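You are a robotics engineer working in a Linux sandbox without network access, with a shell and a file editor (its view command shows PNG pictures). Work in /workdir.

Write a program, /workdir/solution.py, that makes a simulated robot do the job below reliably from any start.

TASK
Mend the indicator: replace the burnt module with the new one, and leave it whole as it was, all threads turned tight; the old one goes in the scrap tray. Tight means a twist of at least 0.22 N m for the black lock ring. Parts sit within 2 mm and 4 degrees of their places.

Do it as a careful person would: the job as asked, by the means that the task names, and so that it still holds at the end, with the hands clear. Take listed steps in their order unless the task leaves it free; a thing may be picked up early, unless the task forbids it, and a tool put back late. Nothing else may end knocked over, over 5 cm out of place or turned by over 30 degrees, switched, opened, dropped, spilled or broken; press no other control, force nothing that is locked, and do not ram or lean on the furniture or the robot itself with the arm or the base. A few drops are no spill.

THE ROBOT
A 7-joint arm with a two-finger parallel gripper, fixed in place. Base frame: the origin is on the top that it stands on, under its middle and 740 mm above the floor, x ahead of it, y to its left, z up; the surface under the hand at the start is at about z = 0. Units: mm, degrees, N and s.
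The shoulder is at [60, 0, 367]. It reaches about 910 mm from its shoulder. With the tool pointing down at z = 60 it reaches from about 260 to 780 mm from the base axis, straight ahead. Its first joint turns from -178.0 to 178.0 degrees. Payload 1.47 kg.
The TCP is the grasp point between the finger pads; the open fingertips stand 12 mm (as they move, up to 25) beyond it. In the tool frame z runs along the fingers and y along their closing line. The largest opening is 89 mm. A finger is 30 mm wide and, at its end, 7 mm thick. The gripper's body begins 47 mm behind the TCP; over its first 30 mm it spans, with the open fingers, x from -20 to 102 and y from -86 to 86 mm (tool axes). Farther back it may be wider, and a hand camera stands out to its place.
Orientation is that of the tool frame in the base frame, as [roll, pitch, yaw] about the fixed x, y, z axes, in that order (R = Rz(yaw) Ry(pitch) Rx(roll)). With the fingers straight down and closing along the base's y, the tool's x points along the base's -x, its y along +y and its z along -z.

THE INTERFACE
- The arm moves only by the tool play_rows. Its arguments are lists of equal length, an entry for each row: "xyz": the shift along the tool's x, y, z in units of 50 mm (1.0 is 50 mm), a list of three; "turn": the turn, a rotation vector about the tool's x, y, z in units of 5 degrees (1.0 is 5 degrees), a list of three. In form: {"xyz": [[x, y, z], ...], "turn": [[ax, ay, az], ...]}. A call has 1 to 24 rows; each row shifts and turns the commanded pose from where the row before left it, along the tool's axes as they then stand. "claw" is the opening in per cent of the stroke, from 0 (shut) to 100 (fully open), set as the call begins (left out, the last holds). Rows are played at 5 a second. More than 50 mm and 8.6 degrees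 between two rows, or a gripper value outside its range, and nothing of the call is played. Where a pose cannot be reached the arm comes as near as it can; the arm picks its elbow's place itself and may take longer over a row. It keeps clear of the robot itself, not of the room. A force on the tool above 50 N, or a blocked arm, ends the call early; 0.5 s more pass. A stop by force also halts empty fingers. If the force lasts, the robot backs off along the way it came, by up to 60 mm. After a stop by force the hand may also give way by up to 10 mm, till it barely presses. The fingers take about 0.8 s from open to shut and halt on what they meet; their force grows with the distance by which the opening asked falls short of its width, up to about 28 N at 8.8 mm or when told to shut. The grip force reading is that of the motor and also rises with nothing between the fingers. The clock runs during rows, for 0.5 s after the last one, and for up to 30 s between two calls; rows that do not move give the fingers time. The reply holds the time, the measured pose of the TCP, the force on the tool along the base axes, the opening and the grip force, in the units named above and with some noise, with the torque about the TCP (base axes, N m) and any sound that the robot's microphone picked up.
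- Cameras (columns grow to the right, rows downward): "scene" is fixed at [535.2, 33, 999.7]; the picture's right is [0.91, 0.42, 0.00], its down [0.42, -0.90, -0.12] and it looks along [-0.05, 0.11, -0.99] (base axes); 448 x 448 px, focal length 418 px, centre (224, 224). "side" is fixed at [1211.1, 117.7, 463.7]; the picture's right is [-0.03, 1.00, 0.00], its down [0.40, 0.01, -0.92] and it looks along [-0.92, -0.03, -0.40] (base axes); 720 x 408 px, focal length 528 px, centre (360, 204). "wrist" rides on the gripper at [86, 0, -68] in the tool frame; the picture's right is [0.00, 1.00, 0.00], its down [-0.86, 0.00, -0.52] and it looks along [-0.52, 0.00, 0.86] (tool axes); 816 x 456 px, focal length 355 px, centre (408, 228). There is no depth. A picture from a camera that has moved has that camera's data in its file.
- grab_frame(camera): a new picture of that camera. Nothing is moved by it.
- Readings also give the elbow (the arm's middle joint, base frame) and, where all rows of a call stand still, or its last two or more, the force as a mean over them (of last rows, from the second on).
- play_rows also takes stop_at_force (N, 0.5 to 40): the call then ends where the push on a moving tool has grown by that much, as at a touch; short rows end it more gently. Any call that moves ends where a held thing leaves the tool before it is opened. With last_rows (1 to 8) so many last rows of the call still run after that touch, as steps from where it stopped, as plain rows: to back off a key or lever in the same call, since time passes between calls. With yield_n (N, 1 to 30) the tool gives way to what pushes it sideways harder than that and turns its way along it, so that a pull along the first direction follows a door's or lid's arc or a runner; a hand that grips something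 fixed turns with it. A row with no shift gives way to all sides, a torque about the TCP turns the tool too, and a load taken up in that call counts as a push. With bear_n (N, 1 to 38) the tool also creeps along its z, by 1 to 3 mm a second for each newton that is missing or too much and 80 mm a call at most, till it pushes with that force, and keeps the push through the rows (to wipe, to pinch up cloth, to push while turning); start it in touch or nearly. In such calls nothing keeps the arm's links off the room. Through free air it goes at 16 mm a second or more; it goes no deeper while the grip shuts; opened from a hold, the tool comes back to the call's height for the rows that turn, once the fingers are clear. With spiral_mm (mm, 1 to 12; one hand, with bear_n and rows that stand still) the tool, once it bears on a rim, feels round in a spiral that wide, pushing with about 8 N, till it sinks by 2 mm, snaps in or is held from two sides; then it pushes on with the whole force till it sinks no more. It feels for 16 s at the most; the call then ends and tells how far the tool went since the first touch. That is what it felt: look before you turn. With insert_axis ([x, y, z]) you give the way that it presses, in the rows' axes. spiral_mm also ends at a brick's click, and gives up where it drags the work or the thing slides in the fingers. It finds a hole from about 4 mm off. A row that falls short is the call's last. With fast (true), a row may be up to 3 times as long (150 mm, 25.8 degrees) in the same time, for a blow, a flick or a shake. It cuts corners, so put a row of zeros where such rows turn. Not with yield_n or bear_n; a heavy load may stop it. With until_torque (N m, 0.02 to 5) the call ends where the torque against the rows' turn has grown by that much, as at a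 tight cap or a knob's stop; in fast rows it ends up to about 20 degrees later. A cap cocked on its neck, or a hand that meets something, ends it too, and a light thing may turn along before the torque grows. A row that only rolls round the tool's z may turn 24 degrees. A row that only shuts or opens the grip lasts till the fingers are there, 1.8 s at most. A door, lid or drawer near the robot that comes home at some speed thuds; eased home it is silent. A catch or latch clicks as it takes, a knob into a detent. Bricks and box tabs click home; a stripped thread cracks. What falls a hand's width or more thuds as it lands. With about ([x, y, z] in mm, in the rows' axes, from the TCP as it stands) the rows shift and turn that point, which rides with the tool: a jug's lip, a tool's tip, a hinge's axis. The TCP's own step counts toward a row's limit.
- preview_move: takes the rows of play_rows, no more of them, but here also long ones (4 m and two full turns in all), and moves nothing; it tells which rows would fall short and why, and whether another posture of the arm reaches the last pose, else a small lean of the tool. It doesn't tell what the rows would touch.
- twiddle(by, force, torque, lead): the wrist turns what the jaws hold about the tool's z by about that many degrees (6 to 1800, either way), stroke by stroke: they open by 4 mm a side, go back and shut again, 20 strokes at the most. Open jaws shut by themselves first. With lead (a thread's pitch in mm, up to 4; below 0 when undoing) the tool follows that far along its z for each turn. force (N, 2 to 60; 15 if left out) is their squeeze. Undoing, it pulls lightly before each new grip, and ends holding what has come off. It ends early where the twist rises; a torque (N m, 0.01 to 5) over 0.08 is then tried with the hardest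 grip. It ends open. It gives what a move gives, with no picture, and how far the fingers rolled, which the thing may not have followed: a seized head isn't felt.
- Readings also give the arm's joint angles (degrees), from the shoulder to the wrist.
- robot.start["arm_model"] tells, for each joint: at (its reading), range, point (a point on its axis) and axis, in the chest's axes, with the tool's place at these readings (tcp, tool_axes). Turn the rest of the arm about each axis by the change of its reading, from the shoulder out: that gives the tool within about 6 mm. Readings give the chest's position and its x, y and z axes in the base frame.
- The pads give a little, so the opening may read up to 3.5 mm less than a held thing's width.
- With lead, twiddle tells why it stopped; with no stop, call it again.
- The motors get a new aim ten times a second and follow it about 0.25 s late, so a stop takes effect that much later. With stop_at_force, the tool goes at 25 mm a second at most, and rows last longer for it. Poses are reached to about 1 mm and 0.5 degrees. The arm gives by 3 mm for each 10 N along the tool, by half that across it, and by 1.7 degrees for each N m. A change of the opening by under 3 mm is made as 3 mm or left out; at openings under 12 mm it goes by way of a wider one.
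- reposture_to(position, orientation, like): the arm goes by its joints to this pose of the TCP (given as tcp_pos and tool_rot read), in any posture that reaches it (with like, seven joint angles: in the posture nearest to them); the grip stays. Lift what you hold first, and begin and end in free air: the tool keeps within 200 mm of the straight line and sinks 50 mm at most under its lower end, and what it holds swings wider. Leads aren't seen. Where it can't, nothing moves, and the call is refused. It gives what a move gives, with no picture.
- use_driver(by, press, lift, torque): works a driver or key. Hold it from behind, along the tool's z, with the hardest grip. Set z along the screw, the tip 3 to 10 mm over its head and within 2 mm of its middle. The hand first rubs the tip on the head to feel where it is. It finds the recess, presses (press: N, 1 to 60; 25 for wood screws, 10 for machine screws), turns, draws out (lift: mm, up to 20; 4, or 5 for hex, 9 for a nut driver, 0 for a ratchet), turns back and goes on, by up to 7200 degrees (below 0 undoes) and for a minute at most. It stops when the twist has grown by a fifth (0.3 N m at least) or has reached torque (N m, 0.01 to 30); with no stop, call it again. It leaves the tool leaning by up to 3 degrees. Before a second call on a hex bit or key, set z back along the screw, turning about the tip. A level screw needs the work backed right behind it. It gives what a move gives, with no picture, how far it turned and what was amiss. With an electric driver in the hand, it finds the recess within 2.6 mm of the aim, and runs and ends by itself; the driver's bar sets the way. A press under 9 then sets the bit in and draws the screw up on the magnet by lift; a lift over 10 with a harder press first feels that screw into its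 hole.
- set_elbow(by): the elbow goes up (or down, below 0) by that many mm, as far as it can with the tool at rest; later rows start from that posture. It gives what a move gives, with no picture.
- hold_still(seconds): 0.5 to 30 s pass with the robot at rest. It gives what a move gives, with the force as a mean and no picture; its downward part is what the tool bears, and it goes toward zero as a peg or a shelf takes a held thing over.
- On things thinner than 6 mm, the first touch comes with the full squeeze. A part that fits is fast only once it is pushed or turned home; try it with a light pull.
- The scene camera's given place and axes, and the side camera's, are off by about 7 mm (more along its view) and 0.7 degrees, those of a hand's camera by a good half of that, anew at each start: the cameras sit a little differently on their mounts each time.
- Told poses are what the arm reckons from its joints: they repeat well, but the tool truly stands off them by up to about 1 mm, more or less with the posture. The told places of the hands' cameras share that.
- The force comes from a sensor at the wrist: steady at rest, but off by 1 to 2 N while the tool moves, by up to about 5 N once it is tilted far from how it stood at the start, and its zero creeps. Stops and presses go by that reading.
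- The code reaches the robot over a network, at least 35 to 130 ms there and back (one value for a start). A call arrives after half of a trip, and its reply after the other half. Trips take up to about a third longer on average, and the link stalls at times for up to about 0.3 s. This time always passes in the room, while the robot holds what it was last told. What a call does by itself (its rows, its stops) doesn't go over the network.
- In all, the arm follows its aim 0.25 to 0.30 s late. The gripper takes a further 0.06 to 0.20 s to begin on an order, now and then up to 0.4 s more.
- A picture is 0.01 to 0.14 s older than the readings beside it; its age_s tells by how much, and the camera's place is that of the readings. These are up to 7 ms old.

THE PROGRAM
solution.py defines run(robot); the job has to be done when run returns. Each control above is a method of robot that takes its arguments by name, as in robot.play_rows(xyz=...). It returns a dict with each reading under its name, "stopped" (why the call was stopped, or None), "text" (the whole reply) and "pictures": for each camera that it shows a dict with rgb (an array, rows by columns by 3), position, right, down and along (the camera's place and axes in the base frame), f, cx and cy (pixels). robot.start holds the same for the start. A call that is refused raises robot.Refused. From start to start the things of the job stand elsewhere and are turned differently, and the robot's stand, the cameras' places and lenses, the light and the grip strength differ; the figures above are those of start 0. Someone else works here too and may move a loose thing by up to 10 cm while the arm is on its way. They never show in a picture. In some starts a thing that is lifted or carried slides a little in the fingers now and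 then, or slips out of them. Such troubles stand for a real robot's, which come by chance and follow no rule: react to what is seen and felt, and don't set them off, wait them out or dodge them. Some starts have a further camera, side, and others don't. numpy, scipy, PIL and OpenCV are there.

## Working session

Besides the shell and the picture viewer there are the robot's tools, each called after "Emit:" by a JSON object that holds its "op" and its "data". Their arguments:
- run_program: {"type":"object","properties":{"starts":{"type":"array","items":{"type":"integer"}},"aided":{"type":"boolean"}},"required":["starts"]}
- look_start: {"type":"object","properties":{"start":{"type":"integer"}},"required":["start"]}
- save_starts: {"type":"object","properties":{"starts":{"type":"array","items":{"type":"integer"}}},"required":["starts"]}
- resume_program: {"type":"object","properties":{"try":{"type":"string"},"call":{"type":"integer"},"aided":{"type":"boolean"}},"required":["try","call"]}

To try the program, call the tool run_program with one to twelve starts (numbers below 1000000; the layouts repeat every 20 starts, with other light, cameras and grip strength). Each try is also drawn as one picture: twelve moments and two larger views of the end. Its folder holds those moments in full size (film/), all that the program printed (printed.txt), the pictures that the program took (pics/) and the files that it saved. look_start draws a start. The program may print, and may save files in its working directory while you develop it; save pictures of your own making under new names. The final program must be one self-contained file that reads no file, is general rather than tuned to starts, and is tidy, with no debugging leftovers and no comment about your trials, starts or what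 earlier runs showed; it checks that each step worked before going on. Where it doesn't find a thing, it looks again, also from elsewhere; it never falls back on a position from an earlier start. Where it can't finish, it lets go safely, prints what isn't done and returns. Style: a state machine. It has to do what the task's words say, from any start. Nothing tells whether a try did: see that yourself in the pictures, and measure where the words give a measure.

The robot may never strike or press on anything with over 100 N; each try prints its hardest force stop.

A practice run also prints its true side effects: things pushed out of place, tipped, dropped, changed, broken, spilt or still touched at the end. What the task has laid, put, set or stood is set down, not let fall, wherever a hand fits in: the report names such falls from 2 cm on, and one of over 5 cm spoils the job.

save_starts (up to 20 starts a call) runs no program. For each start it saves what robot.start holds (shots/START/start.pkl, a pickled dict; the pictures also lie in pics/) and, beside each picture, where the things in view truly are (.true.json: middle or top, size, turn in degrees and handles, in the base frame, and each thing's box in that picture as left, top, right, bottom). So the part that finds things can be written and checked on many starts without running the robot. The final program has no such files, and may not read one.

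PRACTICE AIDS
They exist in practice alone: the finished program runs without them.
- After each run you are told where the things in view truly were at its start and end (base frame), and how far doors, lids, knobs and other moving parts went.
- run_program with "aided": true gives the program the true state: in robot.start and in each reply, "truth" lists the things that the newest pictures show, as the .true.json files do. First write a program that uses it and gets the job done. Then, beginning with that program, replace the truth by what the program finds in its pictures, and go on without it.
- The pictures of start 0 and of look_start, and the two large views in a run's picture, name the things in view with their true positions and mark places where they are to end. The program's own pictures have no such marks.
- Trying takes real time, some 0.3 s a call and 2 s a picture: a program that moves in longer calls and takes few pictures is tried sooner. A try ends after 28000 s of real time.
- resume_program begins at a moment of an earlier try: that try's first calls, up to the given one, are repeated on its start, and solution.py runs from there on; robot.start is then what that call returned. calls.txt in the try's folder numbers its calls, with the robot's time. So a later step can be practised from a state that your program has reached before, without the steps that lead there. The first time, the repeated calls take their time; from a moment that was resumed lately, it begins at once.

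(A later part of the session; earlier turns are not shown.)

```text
'yaw', 179.0)
 563.3 LOCATE lockring q [ -7.  23.  16. 123. -10.  36.   7.]
 582.7   study lock ring like 0.74/0.74 n2 raw [549.56 199.68   7.77] tilt 0.5 -> [549.6  199.78   8.  ] #57 T ([550.0, 200.0, 8.0], 'tilt', 0, 'yaw', -6.0)
 582.7 PICK lockring q [  5.  36.  17. 114. -19.  32.  13.]
 588.6   feel -48.3 False [550.  199.4  25.7] p -0.2 [0.9, -0.1, 0.2] 
 594.7   measure lock ring [549.29 199.26   8.  ] d [-0.37 -0.36  0.  ] tcp [550.  199.7  24.8] h 22.5 p 0.1 w 57.6 #58 T ([550.0, 200.0, 8.0], 'tilt', 0, 'yaw', -6.0)
 594.7 SEAT lockring q [  8.  44.  14. 112. -21.  27.  14.]
 600.1   load [549.31  69.39 107.5 ] moved [ 0.  0. -0.] lean 0.1>0.1 w 57.6 #59 T ([550.0, 70.0, 108.0], 'tilt', 0, 'yaw', -20.0)
 617.3   feel -54.3 True [551.   69.8  65.3] p 0.1 [0.8, -0.6, 0.3] foot 40.5 off [ 0.31 -0.13]
 619.8 LOCATE lockring q [ -7.  30.  14. 122. -14.  29.  10.]
 629.1   study lock ring like 0.77/0.77 n2 raw [549.9   69.58  47.97] tilt 1.6 -> [549.9   69.58  47.97] #61 T ([550.0, 70.0, 48.0], 'tilt', 0, 'yaw', -24.0)
 629.1 TIGHTEN  q [ -5.  25.  13. 123. -10.  33.   8.]
 635.7   feel -21.0 False [550.   70.3  65.2] p -0.1 [0.5, -0.9, 0.7] 
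 643.7   turn (160.0, 10.0) {'until_torque': 0.15} False by 160.3 [550.3  69.2  62.5] [0.6, 0.3, 3.3] Tz 0.03 w 58.1
 656.9   turn (160.0, 10.0) {'until_torque': 0.15} False by 160.0 [550.4  69.5  62. ] [-0.3, -0.5, 3.0] Tz 0.03 w 58.1
 669.1   turn (160.0, 10.0) {'until_torque': 0.15} False by 160.2 [550.   69.6  60.5] [-0.5, -0.2, 3.5] Tz 0.0 w 57.6
 684.5   turn (160.0, 10.0) {'until_torque': 0.15} False by 160.1 [550.1  69.6  60.5] [0.1, 0.6, 3.4] Tz 0.03 w 57.2
 696.5   turn (160.0, 10.0) {'until_torque': 0.15} False by 160.4 [550.2  69.7  58.6] [-0.5, -0.1, 3.3] Tz 0.02 w 56.8
 709.7   turn (160.0, 10.0) {'until_torque': 0.15} True by 100.7 [549.3  70.1  58.8] [-0.7, 0.4, 1.2] Tz -0.44 w 57.2
 713.4   tight (0.44,) True [0.42, 0.42, 0.34, 0.68] from ([550.0, 70.0, 43.0], 'tilt', 0, 'yaw', 155.0) to ([550.0, 70.0, 43.0], 'tilt', 0, 'yaw', 153.0)
 713.4 VERIFY  q [  4.  33.   4. 122.  -5.  25.  28.]
 723.4   study lock ring like 0.74/0.74 n2 raw [549.86  69.5   42.8 ] tilt 1.6 -> [549.86  69.5   42.8 ] #63 T ([550.0, 70.0, 43.0], 'tilt', 0, 'yaw', 153.0)
 731.8   study dome like 0.95/0.95 n2 raw [550.42  69.91  65.67] tilt 0.8 -> [550.42  69.91  65.67] #65 T ([550.0, 70.0, 65.0], 'tilt', 0, 'yaw', 179.0)
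 731.8 LEAVE  q [  1.  22.   7. 122.  -5.  36.   4.]
the indicator is mended
 734.7 end; setbacks 0 cpu 15

start 26: the program ran to its end; ended at 668 s after 444 calls; force stops 0; side effects: none; picture: runs/021_start26/film.png
truly, at the start (base frame, mm): new module middle [732.0, 0.0, 11.0], turned 162.0 degrees; amber dome middle [550.0, 120.0, 65.0], turned -180.0 degrees; black lock ring middle [550.0, 120.0, 43.0], turned -180.0 degrees; scrap top [330.0, 30.0, 4.0], turned -180.0 degrees; scrap tray middle [330.0, 30.0, 10.0], turned -180.0 degrees
truly, at the end (base frame, mm): new module middle [551.0, 120.0, 51.0], turned 177.0 degrees; amber dome middle [550.0, 121.0, 65.0], turned -180.0 degrees; black lock ring middle [550.0, 120.0, 43.0], turned 156.0 degrees; burnt module middle [330.0, 29.0, 11.0], turned 174.0 degrees; scrap top [330.0, 30.0, 4.0], turned 180.0 degrees; spares tray middle [732.0, 0.0, 10.0], turned 162.0 degrees; scrap tray middle [330.0, 30.0, 10.0], turned 180.0 degrees; leaflet middle [483.0, -216.0, 133.0], turned 175.0 degrees
 w 56.8 #58 T ([551.0, 249.0, 8.0], 'tilt', 0, 'yaw', -6.0)
 481.9 SEAT lockring q [ 29.  45.  -2. 107.   3.  28.  -2.]
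 487.1   load [548.92 121.41 107.8 ] moved [ 0. -0. -0.] lean 0.1>0.1 w 56.8 #59 T ([550.0, 121.0, 108.0], 'tilt', 0, 'yaw', -19.0)
 503.6   feel -54.2 True [548.7 120.6  64.5] p 0.1 [-0.5, -0.2, 0.6] foot 40.2 off [-0.43 -0.03]
 506.0 LOCATE lockring q [ 22.  30.  -7. 121.   7.  29.  -5.]
 515.0   study lock ring like 0.76/0.76 n2 raw [549.13 120.95  48.3 ] tilt 0.6 -> [549.13 120.95  48.3 ] #61 T ([550.0, 120.0, 48.0], 'tilt', 0, 'yaw', -19.0)
 515.0 TIGHTEN  q [ 22.  26.  -8. 120.   6.  34.  -4.]
 522.9   feel -52.4 False [548.1 119.8  66.3] p -0.0 [0.0, -0.2, 0.2] 
 531.4   turn (160.0, 10.0) {'until_torque': 0.15} False by 160.3 [549.3 120.4  62.5] [2.8, -1.0, 2.6] Tz 0.02 w 58.0
 543.2   feel -21.9 False [549.2 120.3  64.5] p -0.2 [-0.4, -0.1, 0.4] 
 552.7   turn (160.0, 10.0) {'until_torque': 0.15} False by 160.2 [549.3 120.8  62.5] [-0.5, -0.5, 3.2] Tz 0.03 w 58.0
 564.5   feel -21.3 False [549.1 120.6  63.6] p 0.1 [-0.3, -0.2, 0.5] 
 572.0   turn (160.0, 10.0) {'until_torque': 0.15} False by 159.8 [549.2 120.7  60.7] [-0.6, -0.3, 0.4] Tz 0.0 w 57.6
 585.2   feel -54.4 False [549.2 121.2  62.8] p -0.1 [-0.5, -0.3, 0.4] 
 591.8   turn (160.0, 10.0) {'until_torque': 0.15} False by 160.2 [549.3 120.5  60.6] [-1.3, 0.5, 3.4] Tz 0.03 w 57.2
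 602.0   feel -20.2 False [548.5 121.4  61.5] p -0.2 [-0.4, -0.3, 0.4] 
 614.5   turn (160.0, 10.0) {'until_torque': 0.15} False by 160.3 [549.2 120.3  59.7] [2.8, -1.5, 2.1] Tz 0.02 w 56.8
 626.5   feel -21.1 False [549.6 120.2  61.9] p -0.3 [-0.5, -0.1, 0.2] 
 635.5   turn (160.0, 10.0) {'until_torque': 0.15} True by 100.4 [548.9 120.7  58.6] [-0.3, 0.7, 0.3] Tz -0.12 w 56.8
 640.3   tight (0.44,) True [0.33, 0.43, 0.5, 0.18, 0.33, 0.76] from ([550.0, 120.0, 43.0], 'tilt', 0, 'yaw', 162.0) to ([550.0, 120.0, 43.0], 'tilt', 0, 'yaw', 156.0)
 640.3 VERIFY  q [ 45.  40. -30. 118.  37.  32.   2.]
 648.8   unfold [ 41.  37. -26. 119.  31.  31. -22.] -> [ 14.   6.   0. 108.  -0.  66.   0.]
 656.6   study lock ring like 0.74/0.74 n2 raw [549.08 120.85  43.31] tilt 1.1 -> [549.08 120.85  43.31] #63 T ([550.0, 120.0, 43.0], 'tilt', 0, 'yaw', 156.0)
 664.8   study dome like 0.96/0.96 n2 raw [549.78 121.45  65.6 ] tilt 0.2 -> [549.78 121.45  65.6 ] #65 T ([550.0, 121.0, 65.0], 'tilt', 0, 'yaw', -180.0)
 664.8 LEAVE  q [  7.  24.   7. 121.  -4.  36.   3.]
the indicator is mended
 667.5 end; setbacks 0 cpu 15

start 27: the program ran to its end; ended at 689 s after 431 calls; force stops 0; side effects: none; picture: runs/021_start27/film.png
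truly, at the start (base frame, mm): new module middle [692.0, 61.0, 11.0], turned -172.0 degrees; amber dome middle [500.0, 120.0, 65.0], turned 180.0 degrees; black lock ring middle [500.0, 120.0, 43.0], turned 180.0 degrees; scrap top [280.0, 30.0, 4.0], turned 180.0 degrees; scrap tray middle [280.0, 30.0, 10.0], turned 180.0 degrees
truly, at the end (base frame, mm): new module middle [501.0, 120.0, 51.0], turned -154.0 degrees; amber dome middle [500.0, 120.0, 65.0], turned 165.0 degrees; black lock ring middle [500.0, 120.0, 43.0], turned 155.0 degrees; burnt module middle [281.0, 30.0, 11.0], turned 176.0 degrees; scrap top [280.0, 30.0, 4.0], turned 180.0 degrees; spares tray middle [692.0, 61.0, 10.0], turned -172.0 degrees; leaflet middle [487.0, -167.0, 133.0], turned -174.0 degrees; scrap tray middle [280.0, 30.0, 10.0], turned 180.0 degrees
 [473.21 265.97   8.  ] d [-0.67 -0.64 -0.  ] tcp [473.5 266.3  23.6] h 32.5 p -0.3 w 57.3 #56 T ([474.0, 266.0, 8.0], 'tilt', 0, 'yaw', -4.0)
 504.8 SEAT lockring q [ 34.  38.  -1. 121.   2.  21.  -1.]
 510.6   load [500.53 119.56 106.8 ] moved [ 0.  0. -0.] lean -0.3>-0.3 w 57.3 #57 T ([501.0, 119.0, 107.0], 'tilt', 0, 'yaw', -22.0)
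 526.9   feel -54.0 True [500.2 120.1  63.8] p -0.7 [-0.3, 0.2, -0.3] foot 40.2 off [-0.91  0.04]
 529.3 LOCATE lockring q [ 23.  25.  -7. 131.   7.  26.  -5.]
 538.8   study lock ring like 0.77/0.77 n2 raw [500.17 120.04  47.59] tilt 1.4 -> [500.17 120.04  47.59] #59 T ([500.0, 120.0, 48.0], 'tilt', 0, 'yaw', -21.0)
 538.8 TIGHTEN  q [ 24.  20.  -9. 132.   5.  29.  -4.]
 545.6   feel -20.8 False [500.5 119.6  65.7] p 0.3 [-0.1, 0.2, -0.5] 
 552.5   turn (160.0, 10.0) {'until_torque': 0.15} False by 160.1 [499.9 120.3  62.2] [-1.2, 0.9, 3.6] Tz 0.01 w 57.6
 563.4   feel -21.9 False [500.3 120.   62.9] p -0.0 [-0.1, 0.3, -0.4] 
 569.2   turn (160.0, 10.0) {'until_torque': 0.15} False by 160.2 [499.9 120.7  62.2] [-1.4, 1.0, 3.9] Tz 0.02 w 57.6
 580.5   feel -21.3 False [500.5 120.3  62.5] p -0.1 [0.1, 0.2, -0.3] 
 586.2   turn (160.0, 10.0) {'until_torque': 0.15} False by 160.1 [499.9 120.2  62. ] [-1.7, 2.6, -0.3] Tz 0.01 w 57.3
 597.2   feel -21.2 False [501.5 119.8  62.5] p 0.1 [0.2, 0.2, -0.4] 
 610.7   turn (160.0, 10.0) {'until_torque': 0.15} False by 160.2 [500.3 119.9  59.6] [-4.4, -1.4, 1.9] Tz 0.05 w 57.3
 621.9   feel -20.2 False [500.6 120.5  61.8] p 0.3 [0.1, 0.2, -0.4] 
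 632.0   turn (160.0, 10.0) {'until_torque': 0.15} False by 160.0 [499.9 121.1  58.7] [-3.1, 0.1, 0.3] Tz 0.06 w 57.6
 642.8   feel -21.2 False [499.7 120.3  60.4] p 0.1 [0.0, 0.3, -0.2] 
 653.1   turn (160.0, 10.0) {'until_torque': 0.15} True by 100.1 [501.2 120.2  59. ] [1.9, 0.1, -0.4] Tz -0.01 w 57.0
 660.6   tight (0.44,) True [0.04, -0.04, 0.22, -0.1, 0.41, 0.25, 0.6, 0.69] from ([500.0, 120.0, 43.0], 'tilt', 0, 'yaw', 164.0) to ([500.0, 120.0, 43.0], 'tilt', 0, 'yaw', 155.0)
 660.6 VERIFY  q [ 46.  33. -28. 128.  36.  26.   5.]
 675.2   study lock ring like 0.71/0.71 n2 raw [499.96 120.13  42.69] tilt 1.8 -> [499.96 120.13  42.69] #61 T ([500.0, 120.0, 43.0], 'tilt', 0, 'yaw', 155.0)
 685.6   study dome like 0.93/0.93 n2 raw [500.81 120.12  65.58] tilt 0.7 -> [500.81 120.12  65.58] #63 T ([500.0, 120.0, 65.0], 'tilt', 0, 'yaw', 165.0)
 685.6 LEAVE  q [ 45.  19. -29. 131.  17.  33. -12.]
the indicator is mended
 688.6 end; setbacks 2 cpu 15

start 28: the program ran to its end; ended at 697 s after 467 calls; force stops 0; side effects: none; picture: runs/021_start28/film.png
truly, at the start (base frame, mm): new module middle [594.0, 9.0, 11.0], turned 150.0 degrees; amber dome middle [450.0, 70.0, 65.0], turned 180.0 degrees; black lock ring middle [450.0, 70.0, 43.0], turned 180.0 degrees; scrap top [230.0, -20.0, 4.0], turned 180.0 degrees; scrap tray middle [230.0, -20.0, 10.0], turned 180.0 degrees
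truly, at the end (base frame, mm): new module middle [451.0, 70.0, 51.0], turned 159.0 degrees; amber dome middle [451.0, 70.0, 65.0], turned 180.0 degrees; black lock ring middle [450.0, 70.0, 43.0], turned 155.0 degrees; burnt module middle [227.0, -18.0, 11.0], turned 163.0 degrees; scrap top [230.0, -20.0, 4.0], turned 180.0 degrees; spares tray middle [594.0, 9.0, 10.0], turned 150.0 degrees; scrap tray middle [230.0, -20.0, 10.0], turned 180.0 degrees; leaflet middle [475.0, -248.0, 133.0], turned -172.0 degrees
 [ 31.  33.  -3. 133.   6.  14.  -4.]
 496.5   load [449.17  70.85 106.4 ] moved [ 0. -0. -0.] lean 0.2>0.2 w 57.7 #59 T ([451.0, 70.0, 107.0], 'tilt', 0, 'yaw', -19.0)
 514.3   feel -53.7 True [449.5  70.4  64.8] p 0.1 [-0.7, -0.4, 0.8] foot 40.2 off [-0.24 -0.02]
 516.7 LOCATE lockring q [ 21.  17. -10. 144.   9.  19.  -7.]
 525.6   study lock ring like 0.79/0.79 n2 raw [449.43  70.77  48.48] tilt 1.3 -> [449.43  70.77  48.48] #61 T ([450.0, 70.0, 48.0], 'tilt', 0, 'yaw', -21.0)
 525.6 TIGHTEN  q [ 25.  11. -13. 145.   6.  24.  -4.]
 532.1   feel -20.7 False [448.5  70.4  65.8] p -0.1 [0.4, -0.5, 0.1] 
 545.0   turn (160.0, 10.0) {'until_torque': 0.15} False by 160.6 [449.6  69.9  64. ] [0.7, -1.4, 3.4] Tz 0.05 w 58.1
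 557.2   feel -20.9 False [449.4  70.2  64.9] p -0.2 [0.1, -0.3, 0.0] 
 565.3   turn (160.0, 10.0) {'until_torque': 0.15} False by 160.3 [449.3  70.7  62. ] [-0.4, 0.3, 3.7] Tz 0.05 w 58.1
 576.8   unfold [ 45.  21. -31. 143.  29.  22. -21.] -> [ 10. -15.   0. 130.   0.  64.  -0.]
 581.6   feel -21.3 False [449.7  70.3  64.2] p 0.1 [0.1, -0.3, 0.0] 
 595.4   turn (160.0, 10.0) {'until_torque': 0.15} False by 160.4 [449.7  70.   62. ] [0.7, -1.2, 3.3] Tz 0.05 w 58.1
 608.6   feel -21.1 False [449.5  70.4  63.5] p 0.1 [0.1, -0.3, 0.0] 
 615.2   turn (160.0, 10.0) {'until_torque': 0.15} False by 160.6 [449.4  70.1  60.5] [0.6, -2.7, 2.9] Tz 0.05 w 57.7
 626.0   feel -20.2 False [449.7  71.2  62.7] p -0.1 [0.2, -0.5, -0.2] 
 639.0   turn (160.0, 10.0) {'until_torque': 0.15} False by 160.4 [449.4  70.   60.5] [-1.6, -0.3, 3.1] Tz 0.05 w 56.7
 650.7   unfold [ 48.  22. -33. 142.  33.  22. -24.] -> [ 10. -15.   0. 130.   0.  64.  -0.]
 655.5   feel -20.9 False [449.3  69.8  61.8] p -0.3 [0.3, -0.4, -0.1] 
 668.3   turn (160.0, 10.0) {'until_torque': 0.15} True by 98.5 [449.7  70.3  60.1] [-0.8, -0.7, 1.3] Tz -0.36 w 57.0
 673.4   tight (0.44,) True [0.09, 0.38, 0.31, 0.3, 0.67, 0.61] from ([450.0, 70.0, 43.0], 'tilt', 0, 'yaw', 160.0) to ([450.0, 70.0, 43.0], 'tilt', 0, 'yaw', 155.0)
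 673.4 VERIFY  q [ 34.  24. -19. 142.  27.  17.   5.]
 684.6   study lock ring like 0.74/0.74 n2 raw [449.41  70.36  43.16] tilt 1.1 -> [449.41  70.36  43.16] #63 T ([450.0, 70.0, 43.0], 'tilt', 0, 'yaw', 155.0)
 694.2   study dome like 0.96/0.96 n2 raw [449.98  70.81  65.35] tilt 0.4 -> [449.98  70.81  65.35] #65 T ([451.0, 70.0, 65.0], 'tilt', 0, 'yaw', 180.0)
 694.2 LEAVE  q [ 31.   8. -20. 145.   6.  28.  -4.]
the indicator is mended
 697.0 end; setbacks 0 cpu 15

start 29: the program ran to its end; ended at 669 s after 453 calls; force stops 0; side effects: none; picture: runs/021_start29/film.png
truly, at the start (base frame, mm): new module middle [323.0, 640.0, 11.0], turned -112.0 degrees; amber dome middle [280.0, 450.0, 65.0], turned -90.0 degrees; black lock ring middle [280.0, 450.0, 43.0], turned -90.0 degrees; scrap top [370.0, 230.0, 4.0], turned -90.0 degrees; leaflet middle [558.0, 441.0, 133.0], turned -90.0 degrees; scrap tray middle [370.0, 230.0, 10.0], turned -90.0 degrees; spares tray middle [323.0, 640.0, 10.0], turned -112.0 degrees
truly, at the end (base frame, mm): new module middle [280.0, 450.0, 51.0], turned -116.0 degrees; amber dome middle [281.0, 450.0, 65.0], turned -90.0 degrees; black lock ring middle [280.0, 450.0, 43.0], turned -115.0 degrees; burnt module middle [370.0, 209.0, 11.0], turned -57.0 degrees; scrap top [370.0, 230.0, 4.0], turned -90.0 degrees; spares tray middle [323.0, 640.0, 10.0], turned -112.0 degrees; leaflet middle [558.0, 441.0, 133.0], turned -90.0 degrees; scrap tray middle [370.0, 230.0, 10.0], turned -90.0 degrees
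   0. 122.  -0.  35.   0.]
 509.3   study lock ring like 0.69/0.69 n2 raw [150.82 450.42   7.68] tilt 0.5 -> [151.02 450.46   8.  ] #60 T ([151.0, 451.0, 8.0], 'tilt', 0, 'yaw', 84.0)
 509.3 PICK lockring q [ 70.  26.   8. 130.  -8.  24.   6.]
 515.0   feel -48.1 False [150.8 451.1  25.6] p -0.1 [-0.2, 0.2, -0.2] 
 519.8   measure lock ring [150.58 450.32   8.  ] d [-0.24 -0.18 -0.  ] tcp [150.8 450.1  24.7] h 78.5 p -0.0 w 57.7 #61 T ([151.0, 451.0, 8.0], 'tilt', 0, 'yaw', 84.0)
 519.8 SEAT lockring q [ 72.  35.   6. 128. -10.  17.   8.]
 525.0   load [279.96 449.94 107.4 ] moved [ 0. -0. -0.] lean -0.0>-0.0 w 57.7 #62 T ([280.0, 450.0, 108.0], 'tilt', 0, 'yaw', 70.0)
 538.8   feel -53.9 True [279.9 449.5  64.9] p 0.1 [-0.6, 0.3, 0.2] foot 40.2 off [-0.31 -0.07]
 541.2 LOCATE lockring q [ 60.  30.   3. 122.  -4.  29.   3.]
 550.2   study lock ring like 0.75/0.75 n2 raw [279.88 450.35  47.74] tilt 2.2 -> [279.88 450.35  47.74] #64 T ([280.0, 450.0, 48.0], 'tilt', 0, 'yaw', 70.0)
 550.2 TIGHTEN  q [ 62.  25.   2. 122.  -2.  33.   2.]
 556.6   feel -21.0 False [280.3 450.4  65.3] p -0.0 [-0.4, 0.0, -0.1] 
 566.3   turn (160.0, 10.0) {'until_torque': 0.15} False by 160.0 [280.5 449.7  63.5] [1.6, 0.9, 2.1] Tz 0.02 w 57.7
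 579.3   turn (160.0, 10.0) {'until_torque': 0.15} False by 160.2 [280.3 449.8  61.6] [-0.3, -1.0, 2.7] Tz 0.03 w 57.2
 595.2   turn (160.0, 10.0) {'until_torque': 0.15} False by 159.9 [280. 450.  61.] [-1.4, -2.4, 0.9] Tz 0.02 w 57.2
 610.4   turn (160.0, 10.0) {'until_torque': 0.15} False by 160.2 [280.2 450.   60.6] [-0.5, -1.2, 3.8] Tz 0.03 w 57.7
 623.3   turn (160.0, 10.0) {'until_torque': 0.15} False by 160.3 [280.4 449.8  59.5] [-1.3, -1.5, 2.9] Tz 0.03 w 57.7
 638.5   turn (160.0, 10.0) {'until_torque': 0.15} True by 101.7 [279.6 449.8  58.7] [-1.7, -0.1, 1.5] Tz -0.04 w 56.7
 647.5   tight (0.44,) True [0.01, 0.02, -0.07, 0.1, 0.19, 0.15, 0.36, 0.51, 0.68, 0.56] from ([280.0, 450.0, 43.0], 'tilt', 0, 'yaw', -103.0) to ([280.0, 450.0, 43.0], 'tilt', 0, 'yaw', -115.0)
 647.5 VERIFY  q [ 70.  34.  -6. 120.   7.  26.  30.]
 657.6   study lock ring like 0.73/0.73 n2 raw [279.91 450.22  42.43] tilt 2.3 -> [279.91 450.22  42.43] #66 T ([280.0, 450.0, 43.0], 'tilt', 0, 'yaw', -115.0)
 665.9   study dome like 0.95/0.95 n2 raw [280.58 450.25  65.26] tilt 0.8 -> [280.58 450.25  65.26] #68 T ([281.0, 450.0, 65.0], 'tilt', 0, 'yaw', -90.0)
 665.9 LEAVE  q [ 66.  23.  -2. 121.   1.  36.  -1.]
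the indicator is mended
 668.7 end; setbacks 0 cpu 16

start 31: the program ran to its end; ended at 874 s after 565 calls; force stops 0; side effects: none; picture: runs/021_start31/film.png
truly, at the start (base frame, mm): new module middle [626.0, -100.0, 11.0], turned 155.0 degrees; amber dome middle [450.0, -30.0, 65.0], turned 180.0 degrees; black lock ring middle [450.0, -30.0, 43.0], turned 180.0 degrees; scrap top [230.0, -120.0, 4.0], turned 180.0 degrees; leaflet middle [475.0, -316.0, 133.0], turned -176.0 degrees; scrap tray middle [230.0, -120.0, 10.0], turned 180.0 degrees
truly, at the end (base frame, mm): new module middle [450.0, -30.0, 51.0], turned 145.0 degrees; white diffuser middle [561.0, 88.0, 8.0], turned 165.0 degrees; amber dome middle [450.0, -31.0, 65.0], turned 180.0 degrees; black lock ring middle [450.0, -30.0, 43.0], turned 158.0 degrees; burnt module middle [227.0, -123.0, 11.0], turned 118.0 degrees; scrap top [230.0, -120.0, 4.0], turned 180.0 degrees; spares tray middle [626.0, -100.0, 10.0], turned 155.0 degrees; leaflet middle [475.0, -316.0, 133.0], turned -176.0 degrees; scrap tray middle [230.0, -120.0, 10.0], turned 180.0 degrees
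0.2 w 57.1 #70 T ([451.0, 98.0, 8.0], 'tilt', 0, 'yaw', 0.0)
 698.5 SEAT lockring q [ 14.  30.   0. 140.  -3.  10.   3.]
 704.0   load [449.91 -29.43 107.2 ] moved [-0.  0.  0.] lean 0.2>0.2 w 57.1 #71 T ([450.0, -30.0, 107.0], 'tilt', 0, 'yaw', -18.0)
 717.8   feel -54.2 True [449.2 -29.3  64.1] p 0.2 [-0.4, 0.1, 0.1] foot 40.3 off [-0.05  0.06]
 720.1 LOCATE lockring q [  1.  16.  -4. 146.   4.  18.  -2.]
 729.5   study lock ring like 0.78/0.78 n2 raw [449.67 -29.53  47.65] tilt 3.6 -> [449.67 -29.53  47.65] #73 T ([450.0, -30.0, 48.0], 'tilt', 0, 'yaw', -18.0)
 729.5 TIGHTEN  q [  4.  10.  -8. 146.   3.  24.  -2.]
 736.0   feel -21.1 False [449.5 -29.5  64.6] p -0.1 [-0.2, 0.2, -0.2] 
 747.0   turn (160.0, 10.0) {'until_torque': 0.15} False by 160.3 [450.1 -28.8  63. ] [-3.5, 3.2, 3.9] Tz 0.01 w 58.0
 757.6   feel -22.2 False [450.2 -28.9  64. ] p 0.3 [0.0, -0.1, 0.2] 
 765.3   turn (160.0, 10.0) {'until_torque': 0.15} False by 159.8 [450.1 -28.9  61.3] [1.2, 1.1, 0.3] Tz -0.01 w 57.7
 775.8   feel -21.3 False [449.8 -29.2  63.8] p 0.1 [0.0, 0.1, 0.1] 
 782.6   turn (160.0, 10.0) {'until_torque': 0.15} False by 160.4 [450.2 -28.6  60.8] [-0.6, 3.0, 2.9] Tz 0.04 w 57.1
 793.2   feel -21.7 False [449.5 -28.5  62.6] p -0.1 [0.0, 0.1, 0.1] 
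 801.0   turn (160.0, 10.0) {'until_torque': 0.15} False by 160.4 [450.1 -28.7  59.9] [-0.9, 1.1, 3.9] Tz 0.03 w 57.1
 811.9   feel -20.9 False [449.2 -29.4  60.9] p -0.1 [-0.2, -0.1, -0.4] 
 822.7   turn (160.0, 10.0) {'until_torque': 0.15} False by 159.8 [450.1 -28.5  59.2] [-0.4, 3.1, 2.7] Tz 0.03 w 57.7
 832.7   unfold [ 31.  21. -31. 144.  31.  21. -22.] -> [ -4. -16.  -0. 131.  -0.  65.  -0.]
 837.6   feel -21.9 False [449.6 -29.7  59.8] p 0.3 [0.0, 0.0, 0.0] 
 842.2   turn (160.0, 10.0) {'until_torque': 0.15} True by 99.3 [450.5 -29.1  59.6] [0.7, 0.9, 0.1] Tz -0.03 w 56.8
 849.1   tight (0.44,) True [0.04, 0.11, 0.04, 0.18, 0.2, 0.52, 0.6, 0.71] from ([450.0, -30.0, 43.0], 'tilt', 0, 'yaw', 167.0) to ([450.0, -30.0, 43.0], 'tilt', 0, 'yaw', 158.0)
 849.1 VERIFY  q [ 21.  24. -20. 143.  28.  16.   9.]
 860.9   study lock ring like 0.77/0.77 n2 raw [449.38 -29.47  42.75] tilt 3.2 -> [449.38 -29.47  42.75] #75 T ([450.0, -30.0, 43.0], 'tilt', 0, 'yaw', 158.0)
 870.9   study dome like 0.95/0.95 n2 raw [449.81 -30.09  65.64] tilt 0.2 -> [449.81 -30.09  65.64] #77 T ([450.0, -31.0, 65.0], 'tilt', 0, 'yaw', 180.0)
 870.9 LEAVE  q [ 17.   8. -21. 146.   7.  27.  -6.]
the indicator is mended
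 873.8 end; setbacks 2 cpu 21

start 32: the program ran to its end; ended at 1023 s after 612 calls; force stops 0; side effects: none; picture: runs/021_start32/film.png
truly, at the start (base frame, mm): new module middle [471.0, 158.0, 11.0], turned -61.0 degrees; amber dome middle [516.0, -120.0, 65.0], turned -45.0 degrees; black lock ring middle [516.0, -120.0, 43.0], turned -45.0 degrees; scrap top [735.0, -212.0, 4.0], turned -45.0 degrees; spares tray middle [471.0, 158.0, 10.0], turned -61.0 degrees; leaflet middle [789.0, 1.0, 133.0], turned -37.0 degrees; scrap tray middle [735.0, -212.0, 10.0], turned -45.0 degrees
truly, at the end (base frame, mm): new module middle [515.0, -120.0, 51.0], turned -113.0 degrees; white diffuser middle [520.0, -280.0, 8.0], turned -63.0 degrees; amber dome middle [516.0, -120.0, 65.0], turned -47.0 degrees; black lock ring middle [516.0, -120.0, 43.0], turned -71.0 degrees; burnt module middle [705.0, -209.0, 11.0], turned -81.0 degrees; scrap top [735.0, -212.0, 4.0], turned -45.0 degrees; leaflet middle [789.0, 1.0, 133.0], turned -37.0 degrees; scrap tray middle [735.0, -212.0, 10.0], turned -45.0 degrees; spares tray middle [471.0, 158.0, 10.0], turned -61.0 degrees
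.  12.]
 861.0   study lock ring like 0.62/0.62 n26 raw [ 419.89 -209.7     7.5 ] tilt 0.9 -> [ 420.13 -209.82    8.  ] #76 T ([420.0, -210.0, 8.0], 'tilt', 0, 'yaw', 99.0)
 861.0 PICK lockring q [-52.  22.  19. 139. -21.  21.  16.]
 868.9   feel -47.8 False [ 420.8 -210.7   24.9] p -0.2 [-0.7, 0.7, 0.2] 
 873.0   measure lock ring [ 420.42 -209.94    8.  ] d [ 0.24 -0.21  0.  ] tcp [ 420.3 -209.9   24.1] h -30.5 p -0.1 w 57.6 #77 T ([420.0, -210.0, 8.0], 'tilt', 0, 'yaw', 99.0)
 873.0 SEAT lockring q [-47.  32.  12. 136. -27.  14.  20.]
 878.6   load [ 515.69 -119.73  108.  ] moved [ 0. -0.  0.] lean -0.1>-0.1 w 57.6 #78 T ([516.0, -120.0, 108.0], 'tilt', 0, 'yaw', 115.0)
 893.7   feel -54.1 True [ 516.3 -120.4   64.3] p -0.3 [-0.8, 0.0, 0.4] foot 40.2 off [ 0.33 -0.09]
 896.0 LOCATE lockring q [-42.  29.  26. 127. -25.  29.  18.]
 905.6   study lock ring like 0.80/0.80 n2 raw [ 516.15 -120.28   47.46] tilt 2.8 -> [ 516.15 -120.28   47.46] #80 T ([516.0, -120.0, 48.0], 'tilt', 0, 'yaw', 114.0)
 905.6 TIGHTEN  q [-42.  24.  26. 128. -20.  32.  15.]
 913.8   feel -53.8 False [ 516.  -121.2   64.6] p -0.1 [-0.6, 0.2, 0.3] 
 926.0   turn (160.0, 10.0) {'until_torque': 0.15} False by 159.8 [ 516.1 -120.6   61.9] [0.2, 1.2, 2.2] Tz 0.03 w 57.6
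 940.5   turn (160.0, 10.0) {'until_torque': 0.15} False by 160.0 [ 516.3 -119.9   61.7] [2.0, 2.8, 2.2] Tz 0.02 w 58.0
 955.9   turn (160.0, 10.0) {'until_torque': 0.15} False by 159.9 [ 516.3 -120.    61.4] [1.2, 2.1, 1.0] Tz 0.02 w 58.0
 968.4   turn (160.0, 10.0) {'until_torque': 0.15} False by 160.3 [ 516.2 -120.    59.6] [0.6, 2.4, 2.6] Tz 0.0 w 58.0
 981.5   turn (160.0, 10.0) {'until_torque': 0.15} False by 160.2 [ 516.2 -119.9   58.9] [-2.5, 2.1, 3.5] Tz 0.03 w 57.6
 997.5   turn (160.0, 10.0) {'until_torque': 0.15} True by 100.5 [ 516.3 -120.3   58.1] [1.0, 1.0, 0.2] Tz -0.61 w 56.8
1000.3   tight (0.44,) True [0.38, 0.78, 0.82] from ([516.0, -120.0, 43.0], 'tilt', 0, 'yaw', -69.0) to ([516.0, -120.0, 43.0], 'tilt', 0, 'yaw', -71.0)
1000.3 VERIFY  q [-30.  32.  14. 127. -19.  23.  36.]
1010.7   study lock ring like 0.76/0.76 n2 raw [ 515.91 -120.01   42.8 ] tilt 1.8 -> [ 515.91 -120.01   42.8 ] #82 T ([516.0, -120.0, 43.0], 'tilt', 0, 'yaw', -71.0)
1019.5   study dome like 0.94/0.94 n2 raw [ 516.06 -119.65   65.41] tilt 1.0 -> [ 516.06 -119.65   65.41] #84 T ([516.0, -120.0, 65.0], 'tilt', 0, 'yaw', -47.0)
1019.5 LEAVE  q [-35.  20.  20. 128. -12.  34.   9.]
the indicator is mended
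1022.5 end; setbacks 2 cpu 28

start 33: the program ran to its end; ended at 834 s after 540 calls; force stops 0; side effects: none; picture: runs/021_start33/film.png
truly, at the start (base frame, mm): new module middle [669.0, -339.0, 11.0], turned 178.0 degrees; amber dome middle [500.0, -230.0, 65.0], turned 180.0 degrees; black lock ring middle [500.0, -230.0, 43.0], turned 180.0 degrees; scrap top [280.0, -320.0, 4.0], turned 180.0 degrees; scrap tray middle [280.0, -320.0, 10.0], turned 180.0 degrees; spares tray middle [669.0, -339.0, 10.0], turned 178.0 degrees; leaflet middle [551.0, -551.0, 133.0], turned -175.0 degrees
truly, at the end (base frame, mm): new module middle [500.0, -230.0, 51.0], turned 149.0 degrees; amber dome middle [500.0, -231.0, 65.0], turned 180.0 degrees; black lock ring middle [500.0, -230.0, 43.0], turned 112.0 degrees; burnt module middle [280.0, -322.0, 11.0], turned 152.0 degrees; scrap top [280.0, -320.0, 4.0], turned 180.0 degrees; spares tray middle [669.0, -339.0, 10.0], turned 178.0 degrees; scrap tray middle [280.0, -320.0, 10.0], turned 180.0 degrees; leaflet middle [551.0, -551.0, 133.0], turned -175.0 degrees
ng like 0.77/0.77 n2 raw [ 504.83 -131.21    8.29] tilt 0.3 -> [ 504.74 -131.07    8.  ] #70 T ([505.0, -131.0, 8.0], 'tilt', 0, 'yaw', -5.0)
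 675.2 PICK lockring q [-16.  26.  -1. 130.   1.  24.  -4.]
 683.1   feel -48.1 False [ 504.6 -131.4   25. ] p 0.1 [0.0, 0.2, 0.6] 
 688.3   measure lock ring [ 504.24 -131.48    8.  ] d [-0.55 -0.33  0.  ] tcp [ 504.6 -131.2   24.3] h 31.9 p -0.2 w 57.2 #71 T ([505.0, -131.0, 8.0], 'tilt', 0, 'yaw', -5.0)
 688.3 SEAT lockring q [-23.  36.   5. 127. -11.  18. -40.]
 694.3   load [ 500.37 -230.82  107.9 ] moved [-0. -0.  0.] lean -0.2>-0.2 w 57.2 #72 T ([501.0, -231.0, 108.0], 'tilt', 0, 'yaw', -65.0)
 709.1   feel -54.1 True [ 499.7 -230.    64.3] p -0.2 [0.2, 0.0, 1.1] foot 40.0 off [-0.47  0.05]
 711.7 LOCATE lockring q [-25.  29.  -3. 122.   3.  29.  -3.]
 721.1   study lock ring like 0.76/0.76 n2 raw [ 499.62 -230.     47.93] tilt 1.3 -> [ 499.62 -230.     47.93] #74 T ([500.0, -230.0, 48.0], 'tilt', 0, 'yaw', -64.0)
 721.1 TIGHTEN  q [-22.  25.  -5. 123.   4.  33.  -2.]
 729.1   feel -52.3 False [ 499.5 -230.    65.9] p -0.1 [-0.2, 0.0, 0.8] 
 736.0   turn (160.0, 10.0) {'until_torque': 0.15} False by 160.4 [ 499.8 -230.2   63.2] [-0.9, 0.4, 3.6] Tz 0.05 w 57.5
 750.0   turn (160.0, 10.0) {'until_torque': 0.15} False by 160.2 [ 499.7 -230.3   62.3] [-1.1, 0.8, 3.8] Tz 0.06 w 57.5
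 765.3   turn (160.0, 10.0) {'until_torque': 0.15} False by 160.3 [ 499.8 -230.4   61.4] [-1.2, -2.2, 2.9] Tz 0.05 w 57.2
 779.6   turn (160.0, 10.0) {'until_torque': 0.15} False by 160.3 [ 499.8 -230.1   60.9] [-1.0, 1.4, 3.9] Tz 0.06 w 57.2
 794.9   turn (160.0, 10.0) {'until_torque': 0.15} False by 160.3 [ 499.7 -230.1   59.5] [-0.3, 1.2, 3.9] Tz 0.05 w 57.2
 806.1   turn (160.0, 10.0) {'until_torque': 0.15} True by 100.1 [ 499.7 -230.2   58.1] [0.3, 0.3, 1.4] Tz -0.01 w 56.7
 812.9   tight (0.44,) True [0.03, -0.08, 0.2, 0.05, 0.5, 0.45, 0.36, 0.58] from ([500.0, -230.0, 43.0], 'tilt', 0, 'yaw', 121.0) to ([500.0, -230.0, 43.0], 'tilt', 0, 'yaw', 112.0)
 812.9 VERIFY  q [-13.  34. -13. 121.  17.  26.  19.]
 822.5   study lock ring like 0.76/0.76 n2 raw [ 499.69 -230.     42.75] tilt 1.5 -> [ 499.69 -230.     42.75] #76 T ([500.0, -230.0, 43.0], 'tilt', 0, 'yaw', 112.0)
 830.9   study dome like 0.96/0.96 n2 raw [ 500.18 -230.55   65.32] tilt 0.4 -> [ 500.18 -230.55   65.32] #78 T ([500.0, -231.0, 65.0], 'tilt', 0, 'yaw', 180.0)
 830.9 LEAVE  q [-15.  23. -13. 122.   8.  35.  -6.]
the indicator is mended
 833.9 end; setbacks 2 cpu 34

start 36: the program ran to its end; ended at 857 s after 553 calls; force stops 0; side effects: none; picture: runs/021_start36/film.png
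truly, at the start (base frame, mm): new module middle [758.0, -45.0, 11.0], turned -162.0 degrees; amber dome middle [550.0, 20.0, 65.0], turned 180.0 degrees; black lock ring middle [550.0, 20.0, 43.0], turned 180.0 degrees; scrap top [330.0, -70.0, 4.0], turned 180.0 degrees; leaflet middle [484.0, -268.0, 133.0], turned -176.0 degrees; scrap tray middle [330.0, -70.0, 10.0], turned 180.0 degrees
truly, at the end (base frame, mm): new module middle [550.0, 19.0, 51.0], turned -163.0 degrees; amber dome middle [550.0, 19.0, 65.0], turned 180.0 degrees; black lock ring middle [550.0, 20.0, 43.0], turned 156.0 degrees; burnt module middle [330.0, -72.0, 11.0], turned -167.0 degrees; scrap top [330.0, -70.0, 4.0], turned 180.0 degrees; spares tray middle [758.0, -45.0, 10.0], turned -162.0 degrees; leaflet middle [484.0, -268.0, 133.0], turned -176.0 degrees; scrap tray middle [330.0, -70.0, 10.0], turned 180.0 degrees
25.6] p -0.1 [0.2, 0.3, -0.3] 
 677.4   measure lock ring [549.66 150.61   8.  ] d [-0.38 -0.06  0.  ] tcp [549.9 150.5  24.5] h 17.4 p -0.3 w 58.1 #65 T ([550.0, 150.0, 8.0], 'tilt', 0, 'yaw', -5.0)
 677.4 SEAT lockring q [ 17.  41.  -0. 116.   1.  24.  -1.]
 682.9   load [550.13  20.21 106.5 ] moved [0. 0. 0.] lean -0.3>-0.3 w 58.1 #66 T ([550.0, 20.0, 107.0], 'tilt', 0, 'yaw', -21.0)
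 700.1   feel -54.2 True [549.9  20.1  64.4] p -0.3 [-0.1, 0.2, -0.2] foot 39.9 off [-0.69  0.36]
 702.5 LOCATE lockring q [  9.  29.  -7. 123.   7.  29.  -5.]
 712.1   study lock ring like 0.77/0.77 n2 raw [550.53  20.18  48.14] tilt 1.9 -> [550.53  20.18  48.14] #68 T ([550.0, 20.0, 48.0], 'tilt', 0, 'yaw', -21.0)
 712.1 TIGHTEN  q [ 11.  24.  -8. 124.   6.  32.  -4.]
 718.8   feel -21.8 False [550.9  20.1  65.6] p -0.1 [0.1, 0.0, -0.5] 
 732.0   turn (160.0, 10.0) {'until_torque': 0.15} False by 160.0 [550.4  20.2  63.1] [-0.4, 0.0, 2.5] Tz 0.05 w 57.1
 745.8   turn (160.0, 10.0) {'until_torque': 0.15} False by 160.2 [550.5  20.   62.4] [-0.9, 0.9, 2.7] Tz 0.06 w 57.6
 757.3   feel -20.3 False [550.7  19.2  63.5] p 0.2 [0.2, 0.0, -0.3] 
 765.1   turn (160.0, 10.0) {'until_torque': 0.15} False by 160.1 [550.5  20.3  61.3] [-0.9, 0.2, 2.5] Tz 0.01 w 57.6
 775.8   feel -21.8 False [549.6  19.5  62.5] p -0.0 [0.0, 0.0, -0.3] 
 782.6   turn (160.0, 10.0) {'until_torque': 0.15} False by 160.3 [550.5  20.   60.4] [-0.8, -0.7, 2.4] Tz 0.05 w 58.1
 793.0   feel -21.2 False [550.7  20.1  62.2] p 0.1 [0.3, 0.0, -0.3] 
 799.8   turn (160.0, 10.0) {'until_torque': 0.15} False by 160.0 [550.6  19.9  60. ] [-1.0, 0.5, 2.5] Tz 0.04 w 58.1
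 810.5   feel -21.2 False [550.7  20.1  61.1] p 0.2 [0.1, 0.0, -0.3] 
 818.6   turn (160.0, 10.0) {'until_torque': 0.15} True by 100.3 [551.4  19.9  59.2] [2.5, -0.2, -0.3] Tz -0.02 w 58.1
 829.4   tight (0.44,) True [0.07, 0.13, 0.22, 0.21, 0.41, 0.37, 0.21, 0.16, 0.31, 0.41, 0.62, 0.46] from ([550.0, 20.0, 43.0], 'tilt', 0, 'yaw', 164.0) to ([550.0, 20.0, 43.0], 'tilt', 0, 'yaw', 156.0)
 829.4 VERIFY  q [ 30.  36. -26. 121.  32.  29.  15.]
 843.5   study lock ring like 0.72/0.72 n2 raw [550.37  20.12  42.93] tilt 2.0 -> [550.37  20.12  42.93] #70 T ([550.0, 20.0, 43.0], 'tilt', 0, 'yaw', 156.0)
 853.6   study dome like 0.96/0.96 n2 raw [551.1   19.82  65.43] tilt 0.5 -> [551.1   19.82  65.43] #72 T ([550.0, 19.0, 65.0], 'tilt', 0, 'yaw', 180.0)
 853.6 LEAVE  q [ 27.  24. -24. 123.  16.  36. -11.]
the indicator is mended
 856.6 end; setbacks 1 cpu 18
```

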